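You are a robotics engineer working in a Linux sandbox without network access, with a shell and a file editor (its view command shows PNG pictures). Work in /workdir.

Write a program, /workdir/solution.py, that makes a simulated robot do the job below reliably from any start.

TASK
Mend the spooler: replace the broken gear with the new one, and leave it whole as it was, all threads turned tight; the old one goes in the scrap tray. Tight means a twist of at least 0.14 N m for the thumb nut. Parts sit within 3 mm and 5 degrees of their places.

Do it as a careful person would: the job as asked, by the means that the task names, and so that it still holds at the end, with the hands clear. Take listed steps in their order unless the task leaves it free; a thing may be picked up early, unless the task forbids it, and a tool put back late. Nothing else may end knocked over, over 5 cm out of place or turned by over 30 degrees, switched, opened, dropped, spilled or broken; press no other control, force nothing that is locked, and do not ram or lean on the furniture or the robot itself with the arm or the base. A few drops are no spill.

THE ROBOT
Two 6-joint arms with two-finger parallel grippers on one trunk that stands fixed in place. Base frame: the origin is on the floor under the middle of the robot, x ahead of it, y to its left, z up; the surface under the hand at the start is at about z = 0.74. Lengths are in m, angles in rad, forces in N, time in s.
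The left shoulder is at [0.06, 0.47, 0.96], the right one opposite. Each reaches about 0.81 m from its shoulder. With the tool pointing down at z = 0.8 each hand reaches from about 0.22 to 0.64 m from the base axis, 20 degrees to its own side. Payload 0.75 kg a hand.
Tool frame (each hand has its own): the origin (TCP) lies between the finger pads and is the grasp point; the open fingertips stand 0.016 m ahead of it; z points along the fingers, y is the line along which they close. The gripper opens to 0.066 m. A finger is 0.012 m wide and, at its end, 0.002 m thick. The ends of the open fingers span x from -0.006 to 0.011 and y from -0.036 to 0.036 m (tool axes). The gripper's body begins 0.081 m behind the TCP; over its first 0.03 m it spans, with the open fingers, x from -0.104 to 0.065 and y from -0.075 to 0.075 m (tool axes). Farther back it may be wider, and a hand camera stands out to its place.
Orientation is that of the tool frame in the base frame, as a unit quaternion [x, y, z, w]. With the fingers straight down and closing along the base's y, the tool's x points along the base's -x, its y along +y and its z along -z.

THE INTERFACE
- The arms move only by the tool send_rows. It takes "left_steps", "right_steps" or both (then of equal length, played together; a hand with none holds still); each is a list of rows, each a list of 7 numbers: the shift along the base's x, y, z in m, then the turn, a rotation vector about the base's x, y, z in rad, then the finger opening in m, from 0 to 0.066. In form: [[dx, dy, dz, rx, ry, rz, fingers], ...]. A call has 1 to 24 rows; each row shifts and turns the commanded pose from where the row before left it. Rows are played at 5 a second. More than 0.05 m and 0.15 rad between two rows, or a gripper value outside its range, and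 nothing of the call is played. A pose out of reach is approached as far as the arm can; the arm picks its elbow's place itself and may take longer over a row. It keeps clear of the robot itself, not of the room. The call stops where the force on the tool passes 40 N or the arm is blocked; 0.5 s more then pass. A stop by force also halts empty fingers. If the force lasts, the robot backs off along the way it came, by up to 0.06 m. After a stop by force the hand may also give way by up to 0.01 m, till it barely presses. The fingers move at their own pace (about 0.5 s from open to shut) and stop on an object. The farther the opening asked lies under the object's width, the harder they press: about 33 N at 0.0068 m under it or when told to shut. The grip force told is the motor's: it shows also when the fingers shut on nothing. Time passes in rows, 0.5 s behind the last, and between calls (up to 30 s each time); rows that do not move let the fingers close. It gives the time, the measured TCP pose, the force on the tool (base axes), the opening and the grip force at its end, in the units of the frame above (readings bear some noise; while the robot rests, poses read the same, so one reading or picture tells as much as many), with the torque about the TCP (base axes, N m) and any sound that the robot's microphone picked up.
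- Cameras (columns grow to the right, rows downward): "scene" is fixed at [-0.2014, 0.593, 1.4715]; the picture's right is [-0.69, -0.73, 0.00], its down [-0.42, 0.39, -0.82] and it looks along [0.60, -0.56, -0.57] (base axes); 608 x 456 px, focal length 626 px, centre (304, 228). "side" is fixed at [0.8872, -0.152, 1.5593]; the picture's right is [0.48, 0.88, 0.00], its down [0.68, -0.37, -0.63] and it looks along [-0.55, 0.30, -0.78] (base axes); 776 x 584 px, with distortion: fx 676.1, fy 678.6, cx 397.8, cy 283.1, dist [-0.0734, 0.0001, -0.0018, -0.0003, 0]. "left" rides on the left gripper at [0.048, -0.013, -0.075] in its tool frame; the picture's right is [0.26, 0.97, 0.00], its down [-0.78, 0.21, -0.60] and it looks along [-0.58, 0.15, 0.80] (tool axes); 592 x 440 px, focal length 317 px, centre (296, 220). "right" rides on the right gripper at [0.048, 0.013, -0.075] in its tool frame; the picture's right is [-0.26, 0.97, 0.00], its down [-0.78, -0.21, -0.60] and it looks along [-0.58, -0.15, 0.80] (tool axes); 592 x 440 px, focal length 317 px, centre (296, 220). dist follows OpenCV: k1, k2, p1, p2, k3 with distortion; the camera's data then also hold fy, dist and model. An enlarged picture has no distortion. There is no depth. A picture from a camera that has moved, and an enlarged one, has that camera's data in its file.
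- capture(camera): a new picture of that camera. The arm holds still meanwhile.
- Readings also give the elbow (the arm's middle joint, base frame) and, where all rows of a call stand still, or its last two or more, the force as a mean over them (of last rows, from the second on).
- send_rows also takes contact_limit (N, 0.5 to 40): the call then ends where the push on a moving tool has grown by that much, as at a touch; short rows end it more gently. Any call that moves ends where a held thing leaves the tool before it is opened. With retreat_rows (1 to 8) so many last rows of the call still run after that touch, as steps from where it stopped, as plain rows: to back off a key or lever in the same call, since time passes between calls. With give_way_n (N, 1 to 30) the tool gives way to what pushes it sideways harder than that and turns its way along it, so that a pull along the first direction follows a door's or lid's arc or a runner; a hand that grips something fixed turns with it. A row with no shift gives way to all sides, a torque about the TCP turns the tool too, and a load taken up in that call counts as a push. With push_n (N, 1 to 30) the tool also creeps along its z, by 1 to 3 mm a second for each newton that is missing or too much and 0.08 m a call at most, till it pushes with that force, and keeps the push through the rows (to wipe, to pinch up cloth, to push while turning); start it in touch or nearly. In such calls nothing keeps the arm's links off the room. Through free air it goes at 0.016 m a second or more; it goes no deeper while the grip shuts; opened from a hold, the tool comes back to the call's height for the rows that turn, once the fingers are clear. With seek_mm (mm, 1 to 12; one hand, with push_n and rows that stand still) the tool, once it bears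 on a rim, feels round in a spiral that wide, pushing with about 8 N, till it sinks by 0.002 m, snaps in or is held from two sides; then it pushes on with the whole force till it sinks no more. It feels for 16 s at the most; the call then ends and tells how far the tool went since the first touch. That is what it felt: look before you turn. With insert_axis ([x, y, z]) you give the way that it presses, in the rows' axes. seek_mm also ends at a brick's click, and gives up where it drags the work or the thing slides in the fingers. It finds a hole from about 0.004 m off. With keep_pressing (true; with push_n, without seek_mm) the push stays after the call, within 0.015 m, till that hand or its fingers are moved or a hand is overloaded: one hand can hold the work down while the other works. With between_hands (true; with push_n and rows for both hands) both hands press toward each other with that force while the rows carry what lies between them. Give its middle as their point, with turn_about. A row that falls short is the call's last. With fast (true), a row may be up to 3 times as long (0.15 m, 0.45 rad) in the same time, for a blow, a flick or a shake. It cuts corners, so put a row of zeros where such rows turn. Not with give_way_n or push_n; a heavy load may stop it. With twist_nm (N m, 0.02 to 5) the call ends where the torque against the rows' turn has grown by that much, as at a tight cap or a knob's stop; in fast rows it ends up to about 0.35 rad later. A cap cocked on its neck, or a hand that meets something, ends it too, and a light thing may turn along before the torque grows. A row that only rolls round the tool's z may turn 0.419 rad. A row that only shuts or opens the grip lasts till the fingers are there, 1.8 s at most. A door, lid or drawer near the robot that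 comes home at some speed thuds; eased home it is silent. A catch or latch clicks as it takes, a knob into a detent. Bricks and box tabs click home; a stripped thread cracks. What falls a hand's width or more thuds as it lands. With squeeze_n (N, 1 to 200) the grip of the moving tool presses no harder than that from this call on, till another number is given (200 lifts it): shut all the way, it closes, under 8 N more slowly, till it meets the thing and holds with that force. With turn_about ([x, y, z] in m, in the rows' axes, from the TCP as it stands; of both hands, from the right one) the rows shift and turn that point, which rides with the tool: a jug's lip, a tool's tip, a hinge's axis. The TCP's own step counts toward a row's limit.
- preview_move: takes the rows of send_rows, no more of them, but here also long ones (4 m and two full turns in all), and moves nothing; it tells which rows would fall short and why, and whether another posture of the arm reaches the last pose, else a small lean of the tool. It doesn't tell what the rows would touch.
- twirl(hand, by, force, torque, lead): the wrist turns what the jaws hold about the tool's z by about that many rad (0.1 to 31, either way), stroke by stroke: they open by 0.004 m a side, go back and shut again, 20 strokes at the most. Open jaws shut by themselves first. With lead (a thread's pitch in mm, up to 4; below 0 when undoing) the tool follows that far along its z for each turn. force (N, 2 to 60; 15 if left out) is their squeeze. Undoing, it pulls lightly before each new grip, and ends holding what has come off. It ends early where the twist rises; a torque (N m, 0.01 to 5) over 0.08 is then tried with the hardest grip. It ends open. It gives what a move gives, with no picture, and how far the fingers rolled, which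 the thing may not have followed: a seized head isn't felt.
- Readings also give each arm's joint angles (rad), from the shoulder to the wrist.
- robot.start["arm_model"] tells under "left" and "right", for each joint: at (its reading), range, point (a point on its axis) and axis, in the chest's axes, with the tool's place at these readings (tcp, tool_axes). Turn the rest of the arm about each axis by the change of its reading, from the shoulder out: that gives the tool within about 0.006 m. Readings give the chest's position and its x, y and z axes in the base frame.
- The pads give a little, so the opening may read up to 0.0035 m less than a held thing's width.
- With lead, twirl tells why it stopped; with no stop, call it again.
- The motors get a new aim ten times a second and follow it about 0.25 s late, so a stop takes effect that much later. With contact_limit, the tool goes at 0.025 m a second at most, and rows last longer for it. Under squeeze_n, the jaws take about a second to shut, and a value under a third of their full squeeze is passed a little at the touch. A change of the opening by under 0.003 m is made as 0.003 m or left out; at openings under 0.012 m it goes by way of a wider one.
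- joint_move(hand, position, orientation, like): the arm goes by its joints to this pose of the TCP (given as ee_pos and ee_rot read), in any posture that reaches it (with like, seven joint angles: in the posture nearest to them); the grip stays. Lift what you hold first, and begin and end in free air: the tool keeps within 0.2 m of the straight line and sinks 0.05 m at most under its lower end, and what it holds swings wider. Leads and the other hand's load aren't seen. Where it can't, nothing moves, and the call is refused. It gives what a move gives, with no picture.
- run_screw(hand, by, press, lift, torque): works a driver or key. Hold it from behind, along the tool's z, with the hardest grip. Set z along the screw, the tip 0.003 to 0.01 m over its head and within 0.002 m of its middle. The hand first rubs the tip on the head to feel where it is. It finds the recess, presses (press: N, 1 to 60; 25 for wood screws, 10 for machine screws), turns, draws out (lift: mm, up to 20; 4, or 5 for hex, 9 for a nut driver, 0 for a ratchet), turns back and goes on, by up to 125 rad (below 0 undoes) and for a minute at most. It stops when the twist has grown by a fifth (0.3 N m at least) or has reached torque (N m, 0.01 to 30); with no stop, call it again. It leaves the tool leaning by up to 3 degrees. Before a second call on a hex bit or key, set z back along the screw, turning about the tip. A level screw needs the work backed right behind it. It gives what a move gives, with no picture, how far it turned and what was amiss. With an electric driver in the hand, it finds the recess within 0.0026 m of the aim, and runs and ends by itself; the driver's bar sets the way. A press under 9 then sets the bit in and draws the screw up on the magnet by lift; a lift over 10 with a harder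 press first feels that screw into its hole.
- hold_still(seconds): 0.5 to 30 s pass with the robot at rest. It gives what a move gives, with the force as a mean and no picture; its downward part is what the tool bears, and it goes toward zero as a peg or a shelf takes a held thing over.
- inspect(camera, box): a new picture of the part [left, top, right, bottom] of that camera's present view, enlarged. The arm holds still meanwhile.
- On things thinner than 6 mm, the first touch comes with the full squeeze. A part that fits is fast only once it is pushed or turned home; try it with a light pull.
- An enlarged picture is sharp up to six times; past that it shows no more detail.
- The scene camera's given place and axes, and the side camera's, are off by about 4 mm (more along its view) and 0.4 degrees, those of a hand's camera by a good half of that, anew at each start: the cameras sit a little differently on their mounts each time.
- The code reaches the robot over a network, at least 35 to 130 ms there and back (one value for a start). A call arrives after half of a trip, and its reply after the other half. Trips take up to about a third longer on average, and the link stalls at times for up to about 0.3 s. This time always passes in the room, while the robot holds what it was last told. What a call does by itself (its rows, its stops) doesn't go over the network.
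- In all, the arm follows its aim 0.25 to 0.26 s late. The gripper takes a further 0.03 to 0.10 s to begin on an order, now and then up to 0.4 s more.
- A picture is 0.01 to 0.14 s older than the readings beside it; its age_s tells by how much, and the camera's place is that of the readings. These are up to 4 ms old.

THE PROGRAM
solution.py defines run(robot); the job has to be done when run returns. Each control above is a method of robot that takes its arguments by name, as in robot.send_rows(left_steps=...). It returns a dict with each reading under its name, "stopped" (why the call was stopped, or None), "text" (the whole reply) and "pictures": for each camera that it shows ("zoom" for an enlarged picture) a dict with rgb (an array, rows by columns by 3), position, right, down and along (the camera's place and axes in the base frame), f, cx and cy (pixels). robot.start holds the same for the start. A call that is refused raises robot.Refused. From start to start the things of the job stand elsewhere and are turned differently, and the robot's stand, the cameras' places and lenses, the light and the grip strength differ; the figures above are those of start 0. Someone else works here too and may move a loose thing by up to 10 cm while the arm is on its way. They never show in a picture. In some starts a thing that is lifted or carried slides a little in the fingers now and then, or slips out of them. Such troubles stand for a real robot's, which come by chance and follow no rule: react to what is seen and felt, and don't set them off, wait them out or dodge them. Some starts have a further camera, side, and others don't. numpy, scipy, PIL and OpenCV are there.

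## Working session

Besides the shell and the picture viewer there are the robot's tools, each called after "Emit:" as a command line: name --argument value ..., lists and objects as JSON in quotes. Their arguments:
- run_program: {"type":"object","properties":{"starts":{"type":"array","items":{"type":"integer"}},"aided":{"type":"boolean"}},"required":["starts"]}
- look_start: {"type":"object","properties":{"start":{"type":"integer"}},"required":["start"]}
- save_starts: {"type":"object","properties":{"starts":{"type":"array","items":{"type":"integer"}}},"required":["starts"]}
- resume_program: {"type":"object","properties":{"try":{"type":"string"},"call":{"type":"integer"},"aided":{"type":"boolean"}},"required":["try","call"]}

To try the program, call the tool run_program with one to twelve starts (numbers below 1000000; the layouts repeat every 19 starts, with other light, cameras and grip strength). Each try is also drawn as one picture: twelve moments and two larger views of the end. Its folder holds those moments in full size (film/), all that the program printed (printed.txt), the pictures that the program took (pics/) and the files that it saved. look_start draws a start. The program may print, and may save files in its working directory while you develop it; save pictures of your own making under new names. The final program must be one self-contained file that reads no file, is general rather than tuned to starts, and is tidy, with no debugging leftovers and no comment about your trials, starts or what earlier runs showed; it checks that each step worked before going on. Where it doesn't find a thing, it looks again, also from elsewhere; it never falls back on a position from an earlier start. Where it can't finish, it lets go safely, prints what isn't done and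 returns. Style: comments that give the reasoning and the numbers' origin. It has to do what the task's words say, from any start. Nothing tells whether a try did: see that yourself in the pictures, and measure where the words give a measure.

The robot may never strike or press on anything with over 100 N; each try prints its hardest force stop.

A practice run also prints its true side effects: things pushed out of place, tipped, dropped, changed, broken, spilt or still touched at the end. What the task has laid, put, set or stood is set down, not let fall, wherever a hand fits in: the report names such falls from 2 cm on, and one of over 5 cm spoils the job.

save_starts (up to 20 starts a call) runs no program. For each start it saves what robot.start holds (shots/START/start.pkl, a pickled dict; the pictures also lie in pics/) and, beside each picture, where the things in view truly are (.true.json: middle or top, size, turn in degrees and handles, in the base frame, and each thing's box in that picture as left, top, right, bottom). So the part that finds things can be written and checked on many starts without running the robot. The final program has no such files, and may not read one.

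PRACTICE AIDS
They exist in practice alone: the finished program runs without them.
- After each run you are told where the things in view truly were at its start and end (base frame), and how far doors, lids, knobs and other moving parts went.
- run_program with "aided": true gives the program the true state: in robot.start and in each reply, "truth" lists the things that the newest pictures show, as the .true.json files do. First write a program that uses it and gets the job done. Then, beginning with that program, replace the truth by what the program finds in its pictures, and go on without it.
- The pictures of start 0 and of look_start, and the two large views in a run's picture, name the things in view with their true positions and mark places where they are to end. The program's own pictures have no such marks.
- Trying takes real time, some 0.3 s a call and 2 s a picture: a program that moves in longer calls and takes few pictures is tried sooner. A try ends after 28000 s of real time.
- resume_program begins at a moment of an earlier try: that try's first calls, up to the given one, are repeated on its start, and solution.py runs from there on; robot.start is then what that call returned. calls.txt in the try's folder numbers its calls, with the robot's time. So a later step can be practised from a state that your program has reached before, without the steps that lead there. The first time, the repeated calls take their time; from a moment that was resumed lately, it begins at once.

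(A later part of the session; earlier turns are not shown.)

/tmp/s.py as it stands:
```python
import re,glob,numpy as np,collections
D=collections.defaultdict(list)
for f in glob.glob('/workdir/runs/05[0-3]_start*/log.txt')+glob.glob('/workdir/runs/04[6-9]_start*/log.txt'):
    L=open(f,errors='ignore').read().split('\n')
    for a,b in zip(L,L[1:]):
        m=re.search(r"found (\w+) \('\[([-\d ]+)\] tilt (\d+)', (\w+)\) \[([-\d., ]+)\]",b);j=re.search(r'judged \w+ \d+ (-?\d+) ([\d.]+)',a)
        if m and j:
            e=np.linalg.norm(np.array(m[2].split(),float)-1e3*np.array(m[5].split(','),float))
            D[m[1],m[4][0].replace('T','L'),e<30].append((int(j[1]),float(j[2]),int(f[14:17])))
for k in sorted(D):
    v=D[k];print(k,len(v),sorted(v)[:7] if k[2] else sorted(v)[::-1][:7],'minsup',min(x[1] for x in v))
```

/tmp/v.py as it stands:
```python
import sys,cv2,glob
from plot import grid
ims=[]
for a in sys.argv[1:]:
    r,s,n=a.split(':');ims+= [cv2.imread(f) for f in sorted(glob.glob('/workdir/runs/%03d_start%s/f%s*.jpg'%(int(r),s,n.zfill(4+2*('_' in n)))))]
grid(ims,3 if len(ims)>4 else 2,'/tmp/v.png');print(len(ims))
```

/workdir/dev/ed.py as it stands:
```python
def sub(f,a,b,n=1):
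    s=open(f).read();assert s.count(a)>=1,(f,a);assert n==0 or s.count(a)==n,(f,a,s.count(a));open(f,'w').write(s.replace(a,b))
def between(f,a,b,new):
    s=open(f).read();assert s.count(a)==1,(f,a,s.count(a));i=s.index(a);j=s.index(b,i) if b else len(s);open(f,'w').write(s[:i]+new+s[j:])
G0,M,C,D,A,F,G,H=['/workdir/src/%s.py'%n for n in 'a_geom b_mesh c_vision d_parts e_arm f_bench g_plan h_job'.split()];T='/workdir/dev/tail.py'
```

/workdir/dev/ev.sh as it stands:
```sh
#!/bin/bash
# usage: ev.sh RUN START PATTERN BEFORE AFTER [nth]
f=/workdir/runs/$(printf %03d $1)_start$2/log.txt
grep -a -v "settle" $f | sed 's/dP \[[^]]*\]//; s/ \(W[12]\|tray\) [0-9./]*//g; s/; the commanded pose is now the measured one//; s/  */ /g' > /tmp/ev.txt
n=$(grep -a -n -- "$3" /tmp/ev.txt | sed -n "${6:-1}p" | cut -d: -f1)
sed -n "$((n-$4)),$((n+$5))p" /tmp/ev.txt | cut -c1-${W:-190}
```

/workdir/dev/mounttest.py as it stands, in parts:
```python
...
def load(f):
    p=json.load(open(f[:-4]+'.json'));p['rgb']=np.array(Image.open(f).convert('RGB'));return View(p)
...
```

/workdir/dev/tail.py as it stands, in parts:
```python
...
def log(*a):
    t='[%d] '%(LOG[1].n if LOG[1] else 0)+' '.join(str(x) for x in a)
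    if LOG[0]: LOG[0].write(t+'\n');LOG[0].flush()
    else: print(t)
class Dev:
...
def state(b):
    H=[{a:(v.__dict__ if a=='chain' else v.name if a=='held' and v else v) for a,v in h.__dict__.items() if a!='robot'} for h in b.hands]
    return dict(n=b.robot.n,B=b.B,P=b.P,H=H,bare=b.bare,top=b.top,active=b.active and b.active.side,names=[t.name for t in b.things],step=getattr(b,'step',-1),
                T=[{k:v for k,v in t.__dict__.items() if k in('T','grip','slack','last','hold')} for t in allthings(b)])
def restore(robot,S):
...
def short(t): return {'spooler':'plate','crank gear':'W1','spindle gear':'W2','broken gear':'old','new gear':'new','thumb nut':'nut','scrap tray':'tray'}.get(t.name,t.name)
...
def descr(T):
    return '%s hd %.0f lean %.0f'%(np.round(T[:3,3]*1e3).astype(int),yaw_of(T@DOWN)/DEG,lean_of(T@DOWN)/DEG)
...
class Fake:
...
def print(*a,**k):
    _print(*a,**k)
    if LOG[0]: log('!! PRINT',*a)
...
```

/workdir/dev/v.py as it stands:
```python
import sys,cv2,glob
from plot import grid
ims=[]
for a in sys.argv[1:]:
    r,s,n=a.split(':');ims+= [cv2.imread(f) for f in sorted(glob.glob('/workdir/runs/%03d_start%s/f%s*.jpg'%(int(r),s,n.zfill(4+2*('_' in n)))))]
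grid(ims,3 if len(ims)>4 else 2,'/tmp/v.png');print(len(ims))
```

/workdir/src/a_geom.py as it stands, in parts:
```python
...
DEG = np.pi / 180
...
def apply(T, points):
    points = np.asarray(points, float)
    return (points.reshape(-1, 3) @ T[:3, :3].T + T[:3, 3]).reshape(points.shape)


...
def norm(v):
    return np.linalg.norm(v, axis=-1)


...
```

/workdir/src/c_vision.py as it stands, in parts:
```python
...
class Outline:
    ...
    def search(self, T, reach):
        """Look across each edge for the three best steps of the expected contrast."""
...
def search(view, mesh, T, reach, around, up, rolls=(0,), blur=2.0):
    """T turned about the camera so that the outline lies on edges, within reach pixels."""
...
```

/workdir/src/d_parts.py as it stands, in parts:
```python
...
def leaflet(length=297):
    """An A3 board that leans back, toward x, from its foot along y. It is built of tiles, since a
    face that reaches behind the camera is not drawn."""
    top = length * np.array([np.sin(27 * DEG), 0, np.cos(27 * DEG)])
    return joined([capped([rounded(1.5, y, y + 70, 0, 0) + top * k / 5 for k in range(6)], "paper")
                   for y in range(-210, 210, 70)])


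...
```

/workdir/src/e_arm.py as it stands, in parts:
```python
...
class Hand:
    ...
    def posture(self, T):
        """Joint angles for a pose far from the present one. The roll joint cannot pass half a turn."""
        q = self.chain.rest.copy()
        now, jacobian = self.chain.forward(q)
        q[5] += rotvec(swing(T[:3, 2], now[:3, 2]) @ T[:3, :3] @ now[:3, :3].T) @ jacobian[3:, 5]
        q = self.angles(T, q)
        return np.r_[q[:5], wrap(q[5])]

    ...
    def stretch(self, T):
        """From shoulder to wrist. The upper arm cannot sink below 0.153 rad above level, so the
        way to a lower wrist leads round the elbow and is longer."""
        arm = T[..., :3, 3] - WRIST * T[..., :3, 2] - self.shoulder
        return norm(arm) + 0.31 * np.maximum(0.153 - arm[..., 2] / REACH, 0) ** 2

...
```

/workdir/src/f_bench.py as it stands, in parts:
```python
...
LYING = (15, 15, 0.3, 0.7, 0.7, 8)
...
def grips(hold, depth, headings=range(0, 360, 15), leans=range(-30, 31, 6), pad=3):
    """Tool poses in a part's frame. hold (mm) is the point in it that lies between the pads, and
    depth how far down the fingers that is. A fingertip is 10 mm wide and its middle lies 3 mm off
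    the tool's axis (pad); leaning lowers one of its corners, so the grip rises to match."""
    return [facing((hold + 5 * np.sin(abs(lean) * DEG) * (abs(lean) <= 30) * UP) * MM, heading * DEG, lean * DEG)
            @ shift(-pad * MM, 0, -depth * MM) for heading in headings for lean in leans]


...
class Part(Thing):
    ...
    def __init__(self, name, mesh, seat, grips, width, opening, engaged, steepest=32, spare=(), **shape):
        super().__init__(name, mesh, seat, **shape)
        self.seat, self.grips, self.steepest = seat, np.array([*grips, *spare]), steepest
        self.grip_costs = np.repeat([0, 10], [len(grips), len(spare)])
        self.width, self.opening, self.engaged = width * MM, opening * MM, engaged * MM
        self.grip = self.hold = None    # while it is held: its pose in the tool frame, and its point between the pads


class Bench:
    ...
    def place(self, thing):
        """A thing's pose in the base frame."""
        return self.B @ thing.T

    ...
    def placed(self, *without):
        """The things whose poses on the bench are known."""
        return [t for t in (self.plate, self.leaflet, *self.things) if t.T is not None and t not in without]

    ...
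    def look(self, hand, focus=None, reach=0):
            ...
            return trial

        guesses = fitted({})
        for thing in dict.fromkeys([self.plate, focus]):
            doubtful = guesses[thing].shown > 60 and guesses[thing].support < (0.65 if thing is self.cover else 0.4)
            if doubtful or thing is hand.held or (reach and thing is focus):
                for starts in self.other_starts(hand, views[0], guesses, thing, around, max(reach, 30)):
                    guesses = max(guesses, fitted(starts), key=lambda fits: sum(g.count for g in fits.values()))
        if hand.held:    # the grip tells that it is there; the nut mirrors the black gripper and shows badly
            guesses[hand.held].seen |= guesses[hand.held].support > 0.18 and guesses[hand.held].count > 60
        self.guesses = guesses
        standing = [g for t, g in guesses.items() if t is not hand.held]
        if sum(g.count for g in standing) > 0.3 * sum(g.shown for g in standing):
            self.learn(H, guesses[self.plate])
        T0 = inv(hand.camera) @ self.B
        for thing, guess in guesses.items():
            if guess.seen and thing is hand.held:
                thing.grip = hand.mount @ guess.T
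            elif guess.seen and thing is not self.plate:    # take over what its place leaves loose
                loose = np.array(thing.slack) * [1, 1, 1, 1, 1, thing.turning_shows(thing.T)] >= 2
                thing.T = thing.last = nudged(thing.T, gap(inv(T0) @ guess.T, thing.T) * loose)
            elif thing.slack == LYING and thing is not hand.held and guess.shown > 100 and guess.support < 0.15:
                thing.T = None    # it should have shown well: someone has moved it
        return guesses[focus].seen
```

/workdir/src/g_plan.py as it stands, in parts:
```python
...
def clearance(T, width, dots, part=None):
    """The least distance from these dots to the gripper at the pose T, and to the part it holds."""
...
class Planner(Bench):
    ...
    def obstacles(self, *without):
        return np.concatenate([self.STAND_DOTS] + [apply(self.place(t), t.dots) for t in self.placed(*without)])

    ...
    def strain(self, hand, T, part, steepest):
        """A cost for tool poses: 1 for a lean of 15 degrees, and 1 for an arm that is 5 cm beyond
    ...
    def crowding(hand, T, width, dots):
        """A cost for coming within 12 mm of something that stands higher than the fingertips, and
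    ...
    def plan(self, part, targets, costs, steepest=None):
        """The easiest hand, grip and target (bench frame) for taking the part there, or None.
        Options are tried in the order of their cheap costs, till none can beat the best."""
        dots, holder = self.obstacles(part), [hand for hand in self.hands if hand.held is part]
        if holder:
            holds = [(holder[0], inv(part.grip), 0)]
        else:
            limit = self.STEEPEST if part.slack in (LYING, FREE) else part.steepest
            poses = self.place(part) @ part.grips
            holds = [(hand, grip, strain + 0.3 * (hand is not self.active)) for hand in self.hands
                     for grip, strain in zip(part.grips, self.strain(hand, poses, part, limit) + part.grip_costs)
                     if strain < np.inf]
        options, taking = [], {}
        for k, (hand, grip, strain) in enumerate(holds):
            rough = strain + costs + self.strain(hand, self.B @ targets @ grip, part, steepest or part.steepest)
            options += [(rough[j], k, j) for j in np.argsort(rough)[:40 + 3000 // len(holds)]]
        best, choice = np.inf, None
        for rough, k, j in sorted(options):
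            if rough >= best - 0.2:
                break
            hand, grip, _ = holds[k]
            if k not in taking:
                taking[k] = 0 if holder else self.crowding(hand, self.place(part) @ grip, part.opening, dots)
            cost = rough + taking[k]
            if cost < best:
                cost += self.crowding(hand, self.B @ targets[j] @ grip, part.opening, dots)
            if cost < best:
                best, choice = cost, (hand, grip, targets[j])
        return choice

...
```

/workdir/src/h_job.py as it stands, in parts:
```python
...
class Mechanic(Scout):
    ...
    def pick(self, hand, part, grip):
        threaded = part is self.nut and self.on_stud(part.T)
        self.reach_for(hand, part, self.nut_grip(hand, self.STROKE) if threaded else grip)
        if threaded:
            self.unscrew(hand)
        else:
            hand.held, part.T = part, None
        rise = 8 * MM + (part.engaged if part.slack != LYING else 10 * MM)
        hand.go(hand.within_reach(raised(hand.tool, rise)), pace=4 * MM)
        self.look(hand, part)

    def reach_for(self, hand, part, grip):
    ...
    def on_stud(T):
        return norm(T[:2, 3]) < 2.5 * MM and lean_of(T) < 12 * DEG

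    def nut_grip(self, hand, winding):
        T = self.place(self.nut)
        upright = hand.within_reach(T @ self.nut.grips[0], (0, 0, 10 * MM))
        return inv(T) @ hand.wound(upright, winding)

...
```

```bash
cd /workdir && cat dev/dw.py; cat > /tmp/t.py <<'E'
from dw import *
S=pickle.load(open('/workdir/runs/060_start67/mark6.pkl','rb'));b=restore(Dev(Fake([])),S);p=b.cover
print(b.place(p)[:3,3],b.place(b.leaflet)[:3,3] if b.leaflet.T is not None else None)
poses=b.place(p)@p.grips
for h in b.hands:
    st=b.strain(h,poses,p,b.STEEPEST)
    for g,T,s in zip(p.grips,poses,st):
        if s<np.inf:
            cl={}
            for t in b.placed(p):
                d=apply(b.place(t),t.dots);d=d[d[:,2]>apply(T,[.003,0,.0165])[2]-.0005]
                c=clearance(T,p.opening,d)
                if c<.012: cl[short(t)]=round(c*1e3,1)
            print(h.side,descr(T),'s %.3f strain %.0f'%(h.stretch(T),s),cl,np.round(h.posture(T)[3:],2),'crowd',b.crowding(h,T,p.opening,b.obstacles(p)))
E
dev/py /tmp/t.py; W=200 dev/ev.sh 60 67 "left the tool" 8 3; dev/py dev/v.py 60:93:413 60:93:410 60:67:396 60:91:577
```

```text
import glob,os
os.chdir('/tmp')
for f in sorted(glob.glob('/workdir/src/*.py'))+['/workdir/dev/tail.py']:
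    exec(compile(open(f).read(),f,'exec'))
from plot import panel,grid
def R(n,s=None): return sorted(glob.glob('/workdir/runs/%03d_start%s'%(n,'*' if s is None else s)))[-1]+'/'
[ 0.6 -0.   0.7] [ 0.6 -0.   0.7]
right [551 -34 754] hd -96 lean 30 s 0.602 strain 13 {'plate': np.float32(0.0), 'leaflet': np.float32(0.0), 'new': np.float32(0.0), 'W2': np.float32(1.6)} [0.5 1.  2.1] crowd inf
right [552 -29 757] hd 84 lean 30 s 0.604 strain 14 {'plate': np.float32(0.0), 'leaflet': np.float32(0.0), 'new': np.float32(0.0), 'W1': np.float32(11.5), 'W2': np.float32(1.6)} [ 0.5  1.  -1. ] crowd inf
right [549 -59 754] hd -96 lean 30 s 0.586 strain 6 {'plate': np.float32(0.0), 'leaflet': np.float32(0.0), 'new': np.float32(6.9), 'W2': np.float32(0.0)} [0.5 0.9 2. ] crowd inf
right [549 -58 755] hd -96 lean 24 s 0.596 strain 8 {'plate': np.float32(0.0), 'leaflet': np.float32(0.0), 'new': np.float32(6.9), 'W2': np.float32(0.0)} [0.4 1.1 2.1] crowd inf
right [550 -52 757] hd 84 lean 24 s 0.599 strain 9 {'plate': np.float32(0.0), 'leaflet': np.float32(0.0), 'new': np.float32(6.5), 'W2': np.float32(0.0)} [ 0.4  1.1 -1. ] crowd inf
right [549 -54 757] hd 84 lean 30 s 0.588 strain 6 {'plate': np.float32(0.0), 'leaflet': np.float32(0.0), 'new': np.float32(6.8), 'W2': np.float32(0.0)} [ 0.5  0.9 -1.1] crowd inf
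right [546 -84 754] hd -96 lean 30 s 0.571 strain 5 {'plate': np.float32(0.0), 'leaflet': np.float32(0.0), 'W2': np.float32(6.1)} [0.6 0.9 1.9] crowd inf
right [547 -83 755] hd -96 lean 24 s 0.580 strain 4 {'plate': np.float32(0.0), 'leaflet': np.float32(0.0), 'W2': np.float32(5.4)} [0.4 1.  2.1] crowd inf
right [547 -81 755] hd -96 lean 18 s 0.591 strain 5 {'plate': np.float32(0.0), 'leaflet': np.float32(0.0), 'W2': np.float32(5.0)} [0.3 1.1 2.2] crowd inf
right [547 -80 755] hd -96 lean 12 s 0.604 strain 12 {'plate': np.float32(0.0), 'leaflet': np.float32(0.0), 'W2': np.float32(4.8)} [0.2 1.3 2.3] crowd inf
right [547 -76 757] hd 84 lean 18 s 0.595 strain 6 {'plate': np.float32(0.0), 'leaflet': np.float32(0.0), 'W2': np.float32(5.0)} [ 0.3  1.1 -0.9] crowd inf
right [547 -77 757] hd 84 lean 24 s 0.583 strain 4 {'plate': np.float32(0.0), 'leaflet': np.float32(0.0), 'W2': np.float32(5.4)} [ 0.4  1.  -1.1] crowd inf
right [547 -79 757] hd 84 lean 30 s 0.573 strain 5 {'plate': np.float32(0.0), 'leaflet': np.float32(0.0), 'W2': np.float32(6.1)} [ 0.6  0.9 -1.2] crowd inf
[354] plan cover right [477 -27 786] hd -90 lean 12 s0.584 c22 -> [ 492 -368 756] hd 0 lean 12 s0.493 c21 0.1s
[356] travel r [477 -41 855] hd -90 lean 12 calls 2 miss [-0.3 3. 0.8 0.2 -0.2 -0.1]
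[357] look r cover OK 0.2s plate 0.61/412 new 0.72/72 old 0.12/32 cover 0.55/125 nut 0.44/41 crank 0.41/75 cone 0.68/66 | d [ 0.1 -0. -0.2 -0.3 -0.1 -0.1]
[363] look r cover OK 0.2s plate 0.60/388 new 0.59/74 old 0.16/46 cover 0.56/195 nut 0.58/36 | d [ 0. -0.1 -0.2 -0.3 -0.1 -0.1]
[369] advance left -2.3 xy [ 0. -0.1] z/F 15.6/-0 14.9/1 13.3/0 11.6/0 9.1/1 2.2/1 -2.3/0
[375] grip w 32.7 force 33.5 {}
[377] look r cover OK 2.3s plate 0.50/254 old 0.08/19 nut 0.45/41 cover 0.52/210 | d [-1. -0.2 1.6 -0.1 -0.5 0.1] inhand [ 0.2 -0.2 12.5]
[377] plan cover right [ 491 -368 757] hd 1 lean 13 s0.493 c18 0.0s
[378] !! stopped: stopped in row 4 (right hand): the held thing left the tool
[378] !! PRINT Trying again: the right arm stopped: stopped in row 4 (right hand): the held thing left the tool
[378] !! RECOVER
[384] travel r [423 -77 978] hd 47 lean 10 calls 2 miss [ 0.5 2.1 1. -0.1 0.1 0.1]
5
```

View /tmp/v.png

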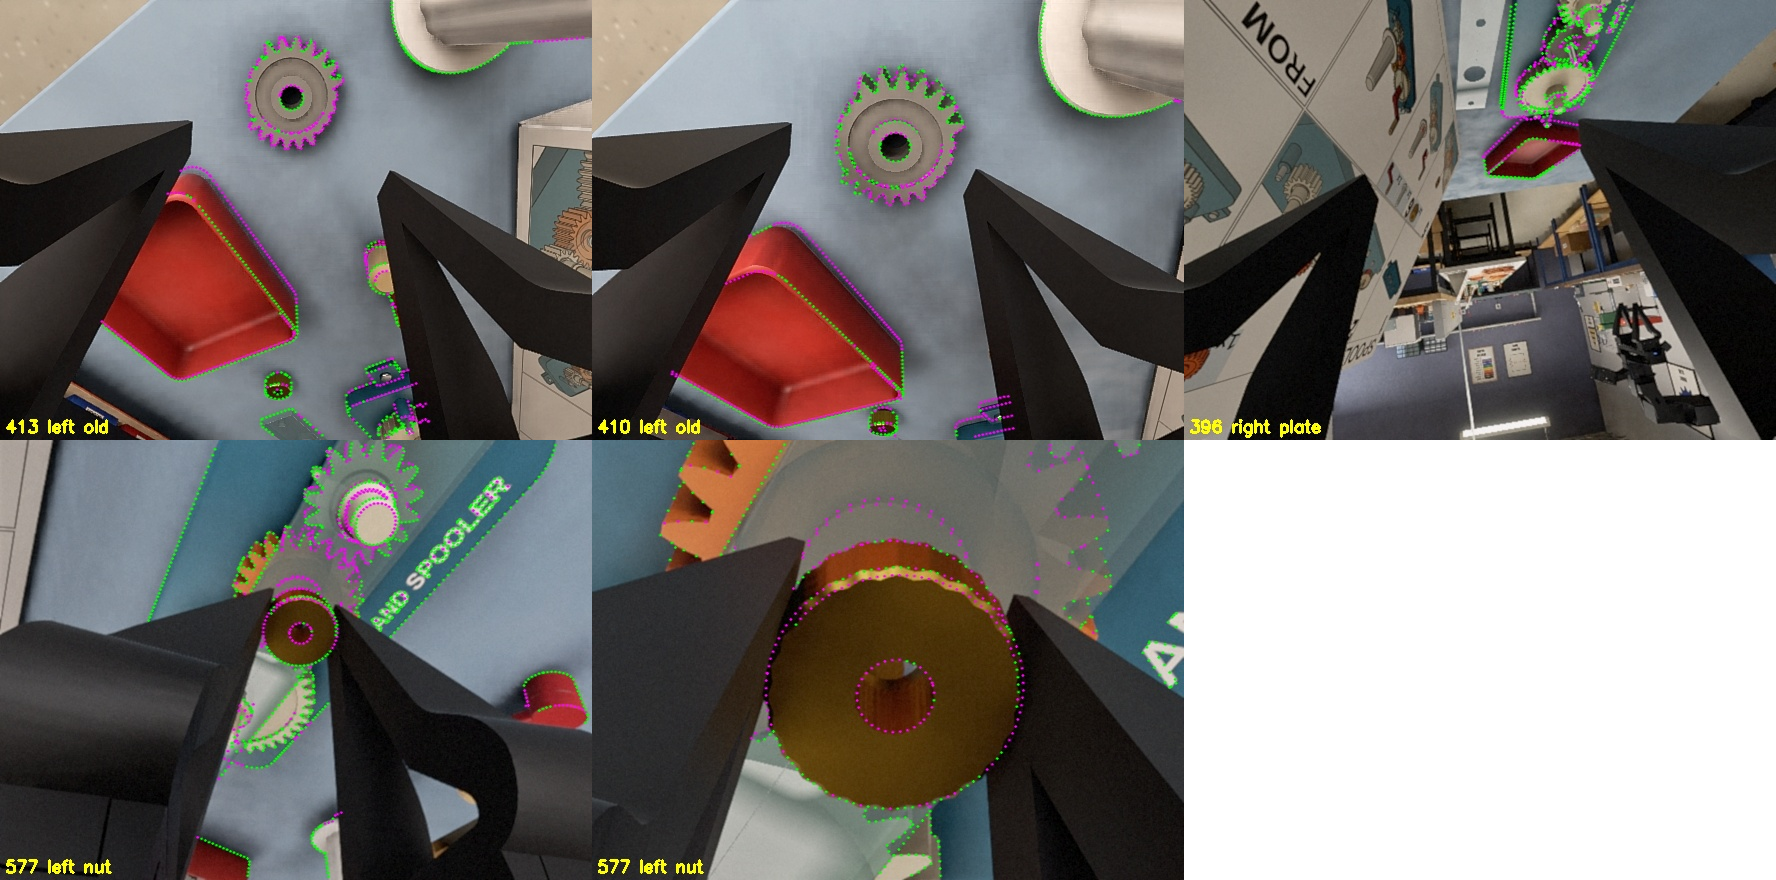

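```bash
cd /workdir && cat > /tmp/m6.py <<'E'
import re,glob,numpy as np
rows=[]
for f in sorted(glob.glob('/workdir/runs/0[456]*_start*/log.txt')):
    if int(f[14:17])<46: continue
    L=open(f,errors='ignore').read().split('\n')
    for i,l in enumerate(L):
        m=re.search(r'PRINT Trying again: the (.*) is not where it was',l)
        if m:
            looks=[re.search(r'look . (\w+) (OK|NOT SEEN).*? \1 ([\d.]+)/(\d+).*\| d \[([^]]*)\]',x) for x in L[i-3:i]];looks=[x for x in looks if x]
            tr=[re.search(r'travel . \[([^]]*)\]',x) for x in L[max(i-12,0):i]];tr=[x for x in tr if x]
            fo=[re.search(r"found \w+ \('\[([^]]*)\] tilt (\d+)",x) for x in L[i:i+60]];fo=[x for x in fo if x]
            moved=any('TRUTH moved' in x for x in L[i-8:i+8])
            rows.append((moved,f[14:25],l[:7],m[1],[(x[2][0],x[3],x[4],round(float(np.linalg.norm(np.array(x[5].split(),float)[:3])),1)) for x in looks],tr and tr[-1][1],fo and fo[0].groups()))
seen=set()
for r in sorted(rows,key=lambda r:r[0]):
    if (r[1],r[3]) not in seen: print(*r)
    seen.add((r[1],r[3]))
E
dev/py /tmp/m6.py | cut -c1-190
```

```text
False 050_start35 [387] ! scrap tray [('N', '0.29', '172', 4.8), ('N', '0.29', '176', 4.9)] 244 195 822 []
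False 051_start19 [396] ! scrap tray [('N', '0.30', '147', 0.6), ('N', '0.30', '147', 0.6)] 523 311 820 ('521 313 753', '0')
False 051_start33 [898] ! cone [('N', '0.26', '134', 1.4), ('N', '0.24', '128', 1.4)] 612 397 839 ('607 395 760', '102')
False 051_start38 [770] ! crank [('O', '0.82', '145', 19.9)] 287 173 835 []
False 052_start0/ [558] ! thumb nut [('O', '0.36', '58', 9.4)] 404 306 780 ('521 312 753', '0')
False 052_start0/ [937] ! cone [('O', '0.53', '159', 11.6)] 324 339 789 ('333 335 760', '102')
False 052_start1/ [651] ! thumb nut [('O', '0.40', '62', 9.6)] 404 434 779 ('406 435 743', '0')
False 052_start13 [603] ! thumb nut [('N', '0.16', '21', 5.5), ('N', '0.20', '28', 12.5)] 501 431 779 ('499 436 743', '0')
False 052_start17 [784] ! crank [('O', '0.73', '140', 14.7)] 415 331 836 ('422 351 762', '18')
False 052_start2/ [589] ! thumb nut [('N', '0.25', '32', 6.5), ('N', '0.28', '39', 12.4)] 292 -66 785 ('293 -61 747', '0')
False 052_start3/ [586] ! cover [('O', '0.50', '184', 18.4)]  526 -450  822 (' 498 -432  740', '0')
False 052_start5/ [556] ! thumb nut [('N', '0.16', '37', 10.0), ('N', '0.16', '35', 10.2)] 452 370 781 ('453 374 746', '0')
False 053_start22 [574] ! cover [('O', '0.48', '176', 12.5)]  516 -381  824 (' 517 -351  740', '0')
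False 053_start25 [530] ! cover [('O', '0.51', '186', 8.8)]  357 -227  824 (' 358 -190  741', '0')
False 053_start25 [638] ! thumb nut [('O', '0.31', '48', 10.2)] 279  64 782 ('280  63 746', '0')
False 053_start31 [1099]  cone [('N', '0.21', '28', 8.1), ('N', '0.20', '26', 8.3)] 347 327 905 ('384 296 805', '5')
False 053_start33 [627] ! thumb nut [('O', '0.31', '48', 8.8)] 404 421 782 ('406 419 744', '0')
False 054_start45 [1004]  crank [('O', '0.78', '136', 21.7)] 287 130 833 ('275 140 760', '18')
False 054_start48 [511] ! cover [('O', '0.35', '170', 14.2)]  326 -178  823 (' 326 -188  740', '0')
False 054_start51 [840] ! crank [('O', '0.72', '105', 16.8)] 314 115 833 ('326 125 761', '19')
False 058_start64 [842] ! crank [('O', '0.78', '134', 17.6)] 284 132 832 ('274 141 761', '19')
False 058_start75 [451] ! cover [('O', '0.49', '169', 16.5)] 497 449 827 ('499 432 743', '0')
False 058_start75 [791] ! crank [('O', '0.68', '124', 12.1)] 315 163 833 ('324 173 761', '18')
False 060_start74 [743] ! crank [('O', '0.73', '183', 8.1)] 428 326 835 ('421 346 762', '18')
False 060_start91 [912] ! crank [('N', '0.25', '62', 0.1), ('N', '0.24', '62', 0.1)] 335 112 832 ('326 126 760', '18')
False 060_start93 [414] ! broken gear [('N', '0.28', '137', 1.0), ('N', '0.27', '132', 1.3)] 412 471 828 ('421 481 747', '0')
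True 050_start22 [497] ! new gear [('N', '0.00', '0', 0.0)]  389 -114  826 []
True 050_start37 [503] ! cover [('O', '0.60', '204', 13.5)] 497 446 827 []
True 051_start23 [421] ! new gear [('N', '0.00', '1', 10.3)]  410 -213  826 (' 326 -237  743', '0')
True 051_start37 [449] ! new gear [('N', '0.03', '27', 21.2)]  528 -165  821 (' 577 -111  746', '0')
True 052_start3/ [456] ! broken gear [('N', '0.01', '9', 19.7)] 358  29 826 ('391 -41 743', '0')
True 052_start6/ [849] ! thumb nut [('N', '0.00', '0', 0.0)] 261  44 828 ('240 129 746', '0')
True 053_start23 [1141]  cone [('O', '0.57', '180', 13.7)]  324 -304  787 (' 334 -300  759', '102')
True 053_start25 [1058]  cone [('N', '0.17', '38', 4.1), ('N', '0.24', '47', 20.4)] 530 417 838 []
True 053_start35 [565] ! cover [('O', '0.41', '193', 17.0)] 315 311 828 ('372 283 744', '0')
True 054_start42 [409] ! new gear [('N', '0.00', '0', 0.0)]  409 -212  825 (' 402 -291  743', '0')
True 058_start71 [462] ! cover [('N', '0.11', '40', 17.5)] 276  69 826 ('318 -10 742', '0')
True 058_start73 [490] ! cover [('O', '0.33', '151', 12.1)] 544 374 829 ('601 356 745', '0')
True 060_start10 [500] ! cover [('N', '0.04', '21', 2.4)]  310 -304  825 (' 349 -202  741', '0')
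True 060_start80 [544] ! thumb nut [('N', '0.00', '0', 0.0)]  323 -175  827 (' 387 -209  744', '0')
```

```bash
cd /workdir && for f in runs/0[456]*_start*/log.txt; do r=${f:5:3}; [ $((10#$r)) -ge 44 ] || continue; grep -aq "FAILED" $f && echo "${f:5:12} inj=$(grep -ac 'INJECT drop' $f) real=$(grep -ac 'left the tool\|slipped out' $f) $(grep -a 'PRINT FAILED' $f | cut -c1-90) | $(grep -a '!! found' $f | tail -1 | cut -c10-110)"; done; for r in 044 045 046 047 048 049 050 051 052 053 054 058 060; do echo -n "$r: $(ls -d runs/${r}_start* | wc -l) tries, inj $(cat runs/${r}_start*/log.txt | grep -ac 'INJECT drop'), left-tool $(cat runs/${r}_start*/log.txt | grep -ac 'stopped:.*left the tool$'); "; done; sed -n '/^def plate/,/^def idler/p;/^def cover/,/^def nut/p;/^def leaflet/,/^def stand/p' src/d_parts.py
```

```text
044_start1/l inj=0 real=2 [756] !! PRINT FAILED Unfinished('too many attempts have failed') | 
044_start10/ inj=0 real=0 [4] !! PRINT FAILED KeyError('centre') | 
044_start14/ inj=0 real=0 [432] !! PRINT FAILED Unfinished('not found: the cone') | 
044_start18/ inj=0 real=0 [4] !! PRINT FAILED KeyError('centre') | 
044_start3/l inj=0 real=0 [8] !! PRINT FAILED KeyError('centre') | 
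044_start5/l inj=0 real=0 [133] !! PRINT FAILED Unfinished('not found: the scrap tray') | 
044_start6/l inj=0 real=0 [93] !! PRINT FAILED KeyError('centre') | 
044_start9/l inj=0 real=0 [4] !! PRINT FAILED KeyError('centre') | 
050_start23/ inj=0 real=2 [194] !! PRINT FAILED Unfinished('not found: the cone') | 
050_start29/ inj=0 real=0 [523] !! PRINT FAILED Unfinished('too many attempts have failed') | 
050_start37/ inj=0 real=2 [1010] !! PRINT FAILED Unfinished('not found: the crank') | 
051_start19/ inj=1 real=3 [532] !! PRINT FAILED Unfinished('no grip reaches the cover') | found tray ('[521 312 752] tilt 0', True) [0.524, 0.312, 0.755] y-99.0 t0 2s
051_start22/ inj=2 real=2 [3157] !! PRINT FAILED Unfinished('too many attempts have failed') | found new ('[ 392 -111  743] tilt 0', True) [0.394, -0.106, 0.746] y83.0 t0 6s
051_start29/ inj=1 real=1 [357] !! PRINT FAILED Unfinished('no grip reaches the thumb nut') | found nut ('[509 -24 760] tilt 4', False) [0.502, -0.026, 0.76] y25.0 t0 9s
051_start33/ inj=2 real=2 [1109] !! PRINT FAILED Unfinished('too many attempts have failed') |  found cone ('[607 395 760] tilt 102', True) [0.61, 0.392, 0.763] y-63.0 t101 9s
052_start10/ inj=3 real=1 [707] !! PRINT FAILED Unfinished('no grip reaches the thumb nut') | found nut ('[551   2 745] tilt 0', True) [0.544, 0.001, 0.746] y-160.0 t180 7s
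052_start15/ inj=3 real=1 [1217] !! PRINT FAILED Unfinished('no grip reaches the thumb nut') | found nut ('[409  58 746] tilt 0', True) [0.408, 0.055, 0.746] y120.0 t180 8s
053_start20/ inj=3 real=3 [533] !! PRINT FAILED Unfinished('no grip reaches the thumb nut') | found nut ('[408  96 746] tilt 0', True) [0.408, 0.096, 0.746] y-148.0 t0 8s
053_start24/ inj=1 real=1 [121] !! PRINT FAILED Unfinished('no grip reaches the cone') | 
053_start25/ inj=3 real=3 [1144] !! PRINT FAILED Unfinished('no grip reaches the cone') |  found cone ('[433 -16 791] tilt 93', False) [0.536, 0.41, 0.763] y37.0 t101 24s
053_start27/ inj=1 real=1 [192] !! PRINT FAILED Unfinished('not found: the cone') | 
053_start29/ inj=3 real=3 [662] !! PRINT FAILED Unfinished('too many attempts have failed') | found nut ('[ 490 -241  745] tilt 180', True) [0.482, -0.242, 0.746] y-83.0 t180 7s
053_start31/ inj=3 real=6 [1222] !! PRINT FAILED Unfinished('not found: the cone') |  found cone False [0.378, -0.397, 0.763] y150.0 t101 11s
053_start34/ inj=1 real=1 [204] !! PRINT FAILED Unfinished('not found: the cone') | 
053_start36/ inj=1 real=1 [162] !! PRINT FAILED Unfinished('no grip reaches the cone') | 
058_start67/ inj=0 real=0 [685] !! PRINT FAILED Unfinished('no grip reaches the thumb nut') | found nut ('[512 -39 759] tilt 175', False) [0.505, -0.041, 0.76] y150.0 t180 10s
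058_start72/ inj=0 real=0 [516] !! PRINT FAILED Unfinished('too many attempts have failed') | found crank ('[474 197 799] tilt 0', False) [0.47, 0.195, 0.805] y-90.0 t0 18s
058_start74/ inj=0 real=2 [233] !! PRINT FAILED Unfinished('not found: the cone') | 
060_start67/ inj=0 real=2 [496] !! PRINT FAILED Unfinished('no grip reaches the cover') | found cover ('[552 -28 742] tilt 0', True) [0.544, -0.03, 0.743] y-96.0 t0 7s
044: 12 tries, inj 0, left-tool 0; 045: 1 tries, inj 0, left-tool 0; 046: 1 tries, inj 0, left-tool 0; 047: 1 tries, inj 0, left-tool 0; 048: 1 tries, inj 0, left-tool 0; 049: 1 tries, inj 0, left-tool 0; 050: 12 tries, inj 0, left-tool 0; 051: 12 tries, inj 22, left-tool 0; 052: 12 tries, inj 34, left-tool 0; 053: 12 tries, inj 28, left-tool 0; 054: 12 tries, inj 0, left-tool 0; 058: 12 tries, inj 0, left-tool 0; 060: 12 tries, inj 0, left-tool 0; def plate():
    """What is screwed to the table: the plate, its tabs, the end posts, the washer and the axle."""
    meshes = [block(47.65, -87.75, 119.4, 0, 13.15, "teal", 13.6), lettering(),
              block(12, -110, -87.75, 0, 4.7, "teal"), block(12, 119.4, 142, 0, 4.7, "teal"),
              lathe([(9, 14), (9, 15.4), (0, 15.4)], "brass"),
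              lathe([(5, 15.4), (5, 29), (3.8, 30.2), (3, 30.2), (3, 43.45), (1.65, 44.8), (0, 44.8)], "steel")]
    for y in PIN_YS:
        meshes += [lathe([(6, 14), (6, 29.5), (0, 29.5)], "teal", y),
                   lathe([(3, 29.5), (3, 37.8), (2, 38.8), (0, 38.8)], "steel", y)]
    return joined(meshes)


def wheel(teeth, hub):
    """The crank's or the spindle's gear with its shaft."""
    rim = teeth - 5.65
    return (gear(teeth, [(0, 0)], [(rim, 12), (rim, 10.5), (0, 10.5)], "cream")
            + lathe([(hub, 10.5), (hub, 20.5), (hub - 1.5, 22), (6, 22), (6, 33), (5, 34), (0, 34)], "cream"))


def idler(paint, tip=2.05):
def cover():
    """A clear strip, built of five fields with a hole in each."""
    holes = [(PIN_YS[0], 3.4), (SPINDLE_Y, 8.4), (0, 3.4), (CRANK_Y, 10.4), (PIN_YS[1], 3.4)]
    cuts, fields = [-78, -55, -17, 29, 85, 114], []
    angles = (np.arange(24) * 15 - 45) * DEG
    for (y, r), a, b in zip(holes, cuts, cuts[1:]):
        corners = [(17, a, 0), (17, b, 0), (-17, b, 0), (-17, a, 0), (17, a, 0)]
        rim = np.concatenate([np.linspace(p, q, 6, endpoint=False) for p, q in zip(corners, corners[1:])])
        bore = ring(r, 0, y, angles)
        fields.append(loft([bore + 6 * UP, bore, rim, rim + 6 * UP, bore + 6 * UP, bore], "glass"))
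    return joined(fields)


def nut():
def leaflet(length=297):
    """An A3 board that leans back, toward x, from its foot along y. It is built of tiles, since a
    face that reaches behind the camera is not drawn."""
    top = length * np.array([np.sin(27 * DEG), 0, np.cos(27 * DEG)])
    return joined([capped([rounded(1.5, y, y + 70, 0, 0) + top * k / 5 for k in range(6)], "paper")
                   for y in range(-210, 210, 70)])


def stand():cat: 'runs/045_start*/log.txt': No such file or directory
cat: 'runs/045_start*/log.txt': No such file or directory
cat: 'runs/046_start*/log.txt': No such file or directory
cat: 'runs/046_start*/log.txt': No such file or directory
cat: 'runs/047_start*/log.txt': No such file or directory
cat: 'runs/047_start*/log.txt': No such file or directory
cat: 'runs/048_start*/log.txt': No such file or directory
cat: 'runs/048_start*/log.txt': No such file or directory
cat: 'runs/049_start*/log.txt': No such file or directory
cat: 'runs/049_start*/log.txt': No such file or directory
```

```bash
cd /workdir && cat > /tmp/e.py <<'E'
from ed import *
sub(F,'''        if hand.held:    # the grip tells that it is there; the nut mirrors the black gripper and shows badly
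            guesses[hand.held].seen |= guesses[hand.held].support > 0.18 and guesses[hand.held].count > 60
''','''        for thing, guess in guesses.items():
            # Few edges fit by chance on the bare table or between the fingers, so less evidence will
            # do there. Metal needs that: it is light or dark by what it mirrors.
            if thing is hand.held or thing.slack == LYING:
                guess.seen |= guess.support > 0.19 and guess.count > 60
''')
sub(F,'''        self.grip_costs = np.repeat([0, 10], [len(grips), len(spare)])
''','''        self.grip_costs = np.repeat([0, 10], [len(grips), len(spare)])
        self.failures = 0    # for each grip, how often one like it has just failed
''')
sub(G,'''            holds = [(hand, grip, strain + 0.3 * (hand is not self.active)) for hand in self.hands
                     for grip, strain in zip(part.grips, self.strain(hand, poses, part, limit) + part.grip_costs)
''','''            extra = part.grip_costs + part.failures
            holds = [(hand, grip, strain + 0.3 * (hand is not self.active)) for hand in self.hands
                     for grip, strain in zip(part.grips, self.strain(hand, poses, part, limit) + extra)
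''')
sub(H,'''        threaded = part is self.nut and self.on_stud(part.T)
        self.reach_for(hand, part, self.nut_grip(hand, self.STROKE) if threaded else grip)
''','''        threaded = part is self.nut and self.on_stud(part.T)
        # Should this fail, the next attempt is to come from another side, where light and way differ.
        part.failures = part.failures + (part.grips[:, :3, 0] @ grip[:3, 0] > np.cos(35 * DEG))
        self.reach_for(hand, part, self.nut_grip(hand, self.STROKE) if threaded else grip)
        part.failures = 0
''')
sub(T,"k in('T','grip','slack','last','hold')","k in('T','grip','slack','last','hold','failures')")
E
dev/py /tmp/e.py; ls -t dev | head -60 | tr '\n' ' '; for a in 051_start19 051_start29 052_start10 052_start15 053_start20 053_start24 053_start25 053_start36; do echo "== $a"; grep -a "INJECT\|!! found\|TRUTH moved" runs/$a/log.txt | tail -3 | cut -c1-150; done
```

```text
tail.py pecks.py mounttest2.py mounttest.py phase.py final.sh seektest.py chains.py mk.sh shape.py ev.sh v.py ed.py l.sh sum.sh lg.sh dw.py truths.py exp16.py exp15.py exp14.py exp13.py lib2.py exp12.py exp11.py exp9.py exp10.py dv.py exp7.py exp8.py sh.py exp6.py models.py cal2.pkl py models_old.py exp5.py exp4.py lib1.py exp3.py exp2.py build.sh kin2.py k009.pkl fing.pkl exp1.py XN.pkl rect.py lib0.py plot.py kin.py == 051_start19
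[412] !! found tray ('[521 313 753] tilt 0', True) [0.524, 0.312, 0.755] y-99.0 t0 2s
[432] !! found tray ('[521 312 752] tilt 0', True) [0.524, 0.312, 0.755] y-99.0 t0 2s
[452] !! found tray ('[521 312 752] tilt 0', True) [0.524, 0.312, 0.755] y-99.0 t0 2s
== 051_start29
[323] !! TRUTH moved thumb nut [0.47, -0.038, 0.796] -> [0.465, -0.05, 0.786] yaw -148.0 tilt 90
[326] !! TRUTH moved thumb nut [0.465, -0.05, 0.786] -> [0.502, -0.026, 0.76] yaw 25.0 tilt 0
[357] !! found nut ('[509 -24 760] tilt 4', False) [0.502, -0.026, 0.76] y25.0 t0 9s
== 052_start10
[410] !! found nut ('[ 616 -322  745] tilt 0', True) [0.607, -0.323, 0.746] y-123.0 t180 6s
[677] !! TRUTH moved thumb nut [0.473, -0.034, 0.799] -> [0.546, 0.002, 0.75] yaw -160.0 tilt 157
[707] !! found nut ('[551   2 745] tilt 0', True) [0.544, 0.001, 0.746] y-160.0 t180 7s
== 052_start15
[135] !! INJECT drop crank 60
[313] !! INJECT drop thumb nut 60
[333] !! found nut ('[409  58 746] tilt 0', True) [0.408, 0.055, 0.746] y120.0 t180 8s
== 053_start20
[157] !! found crank ('[376  51 749] tilt 90', True) [0.377, 0.052, 0.75] y-82.0 t90 13s
[332] !! INJECT drop thumb nut 60
[352] !! found nut ('[408  96 746] tilt 0', True) [0.408, 0.096, 0.746] y-148.0 t0 8s
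== 053_start24
[96] !! INJECT drop cone 60
== 053_start25
[1076] !! found cone False [0.536, 0.41, 0.763] y37.0 t101 7s
[1112] !! found cone False [0.536, 0.41, 0.763] y37.0 t101 22s
[1144] !! found cone ('[433 -16 791] tilt 93', False) [0.536, 0.41, 0.763] y37.0 t101 24s
== 053_start36
[109] !! INJECT drop cone 60
```

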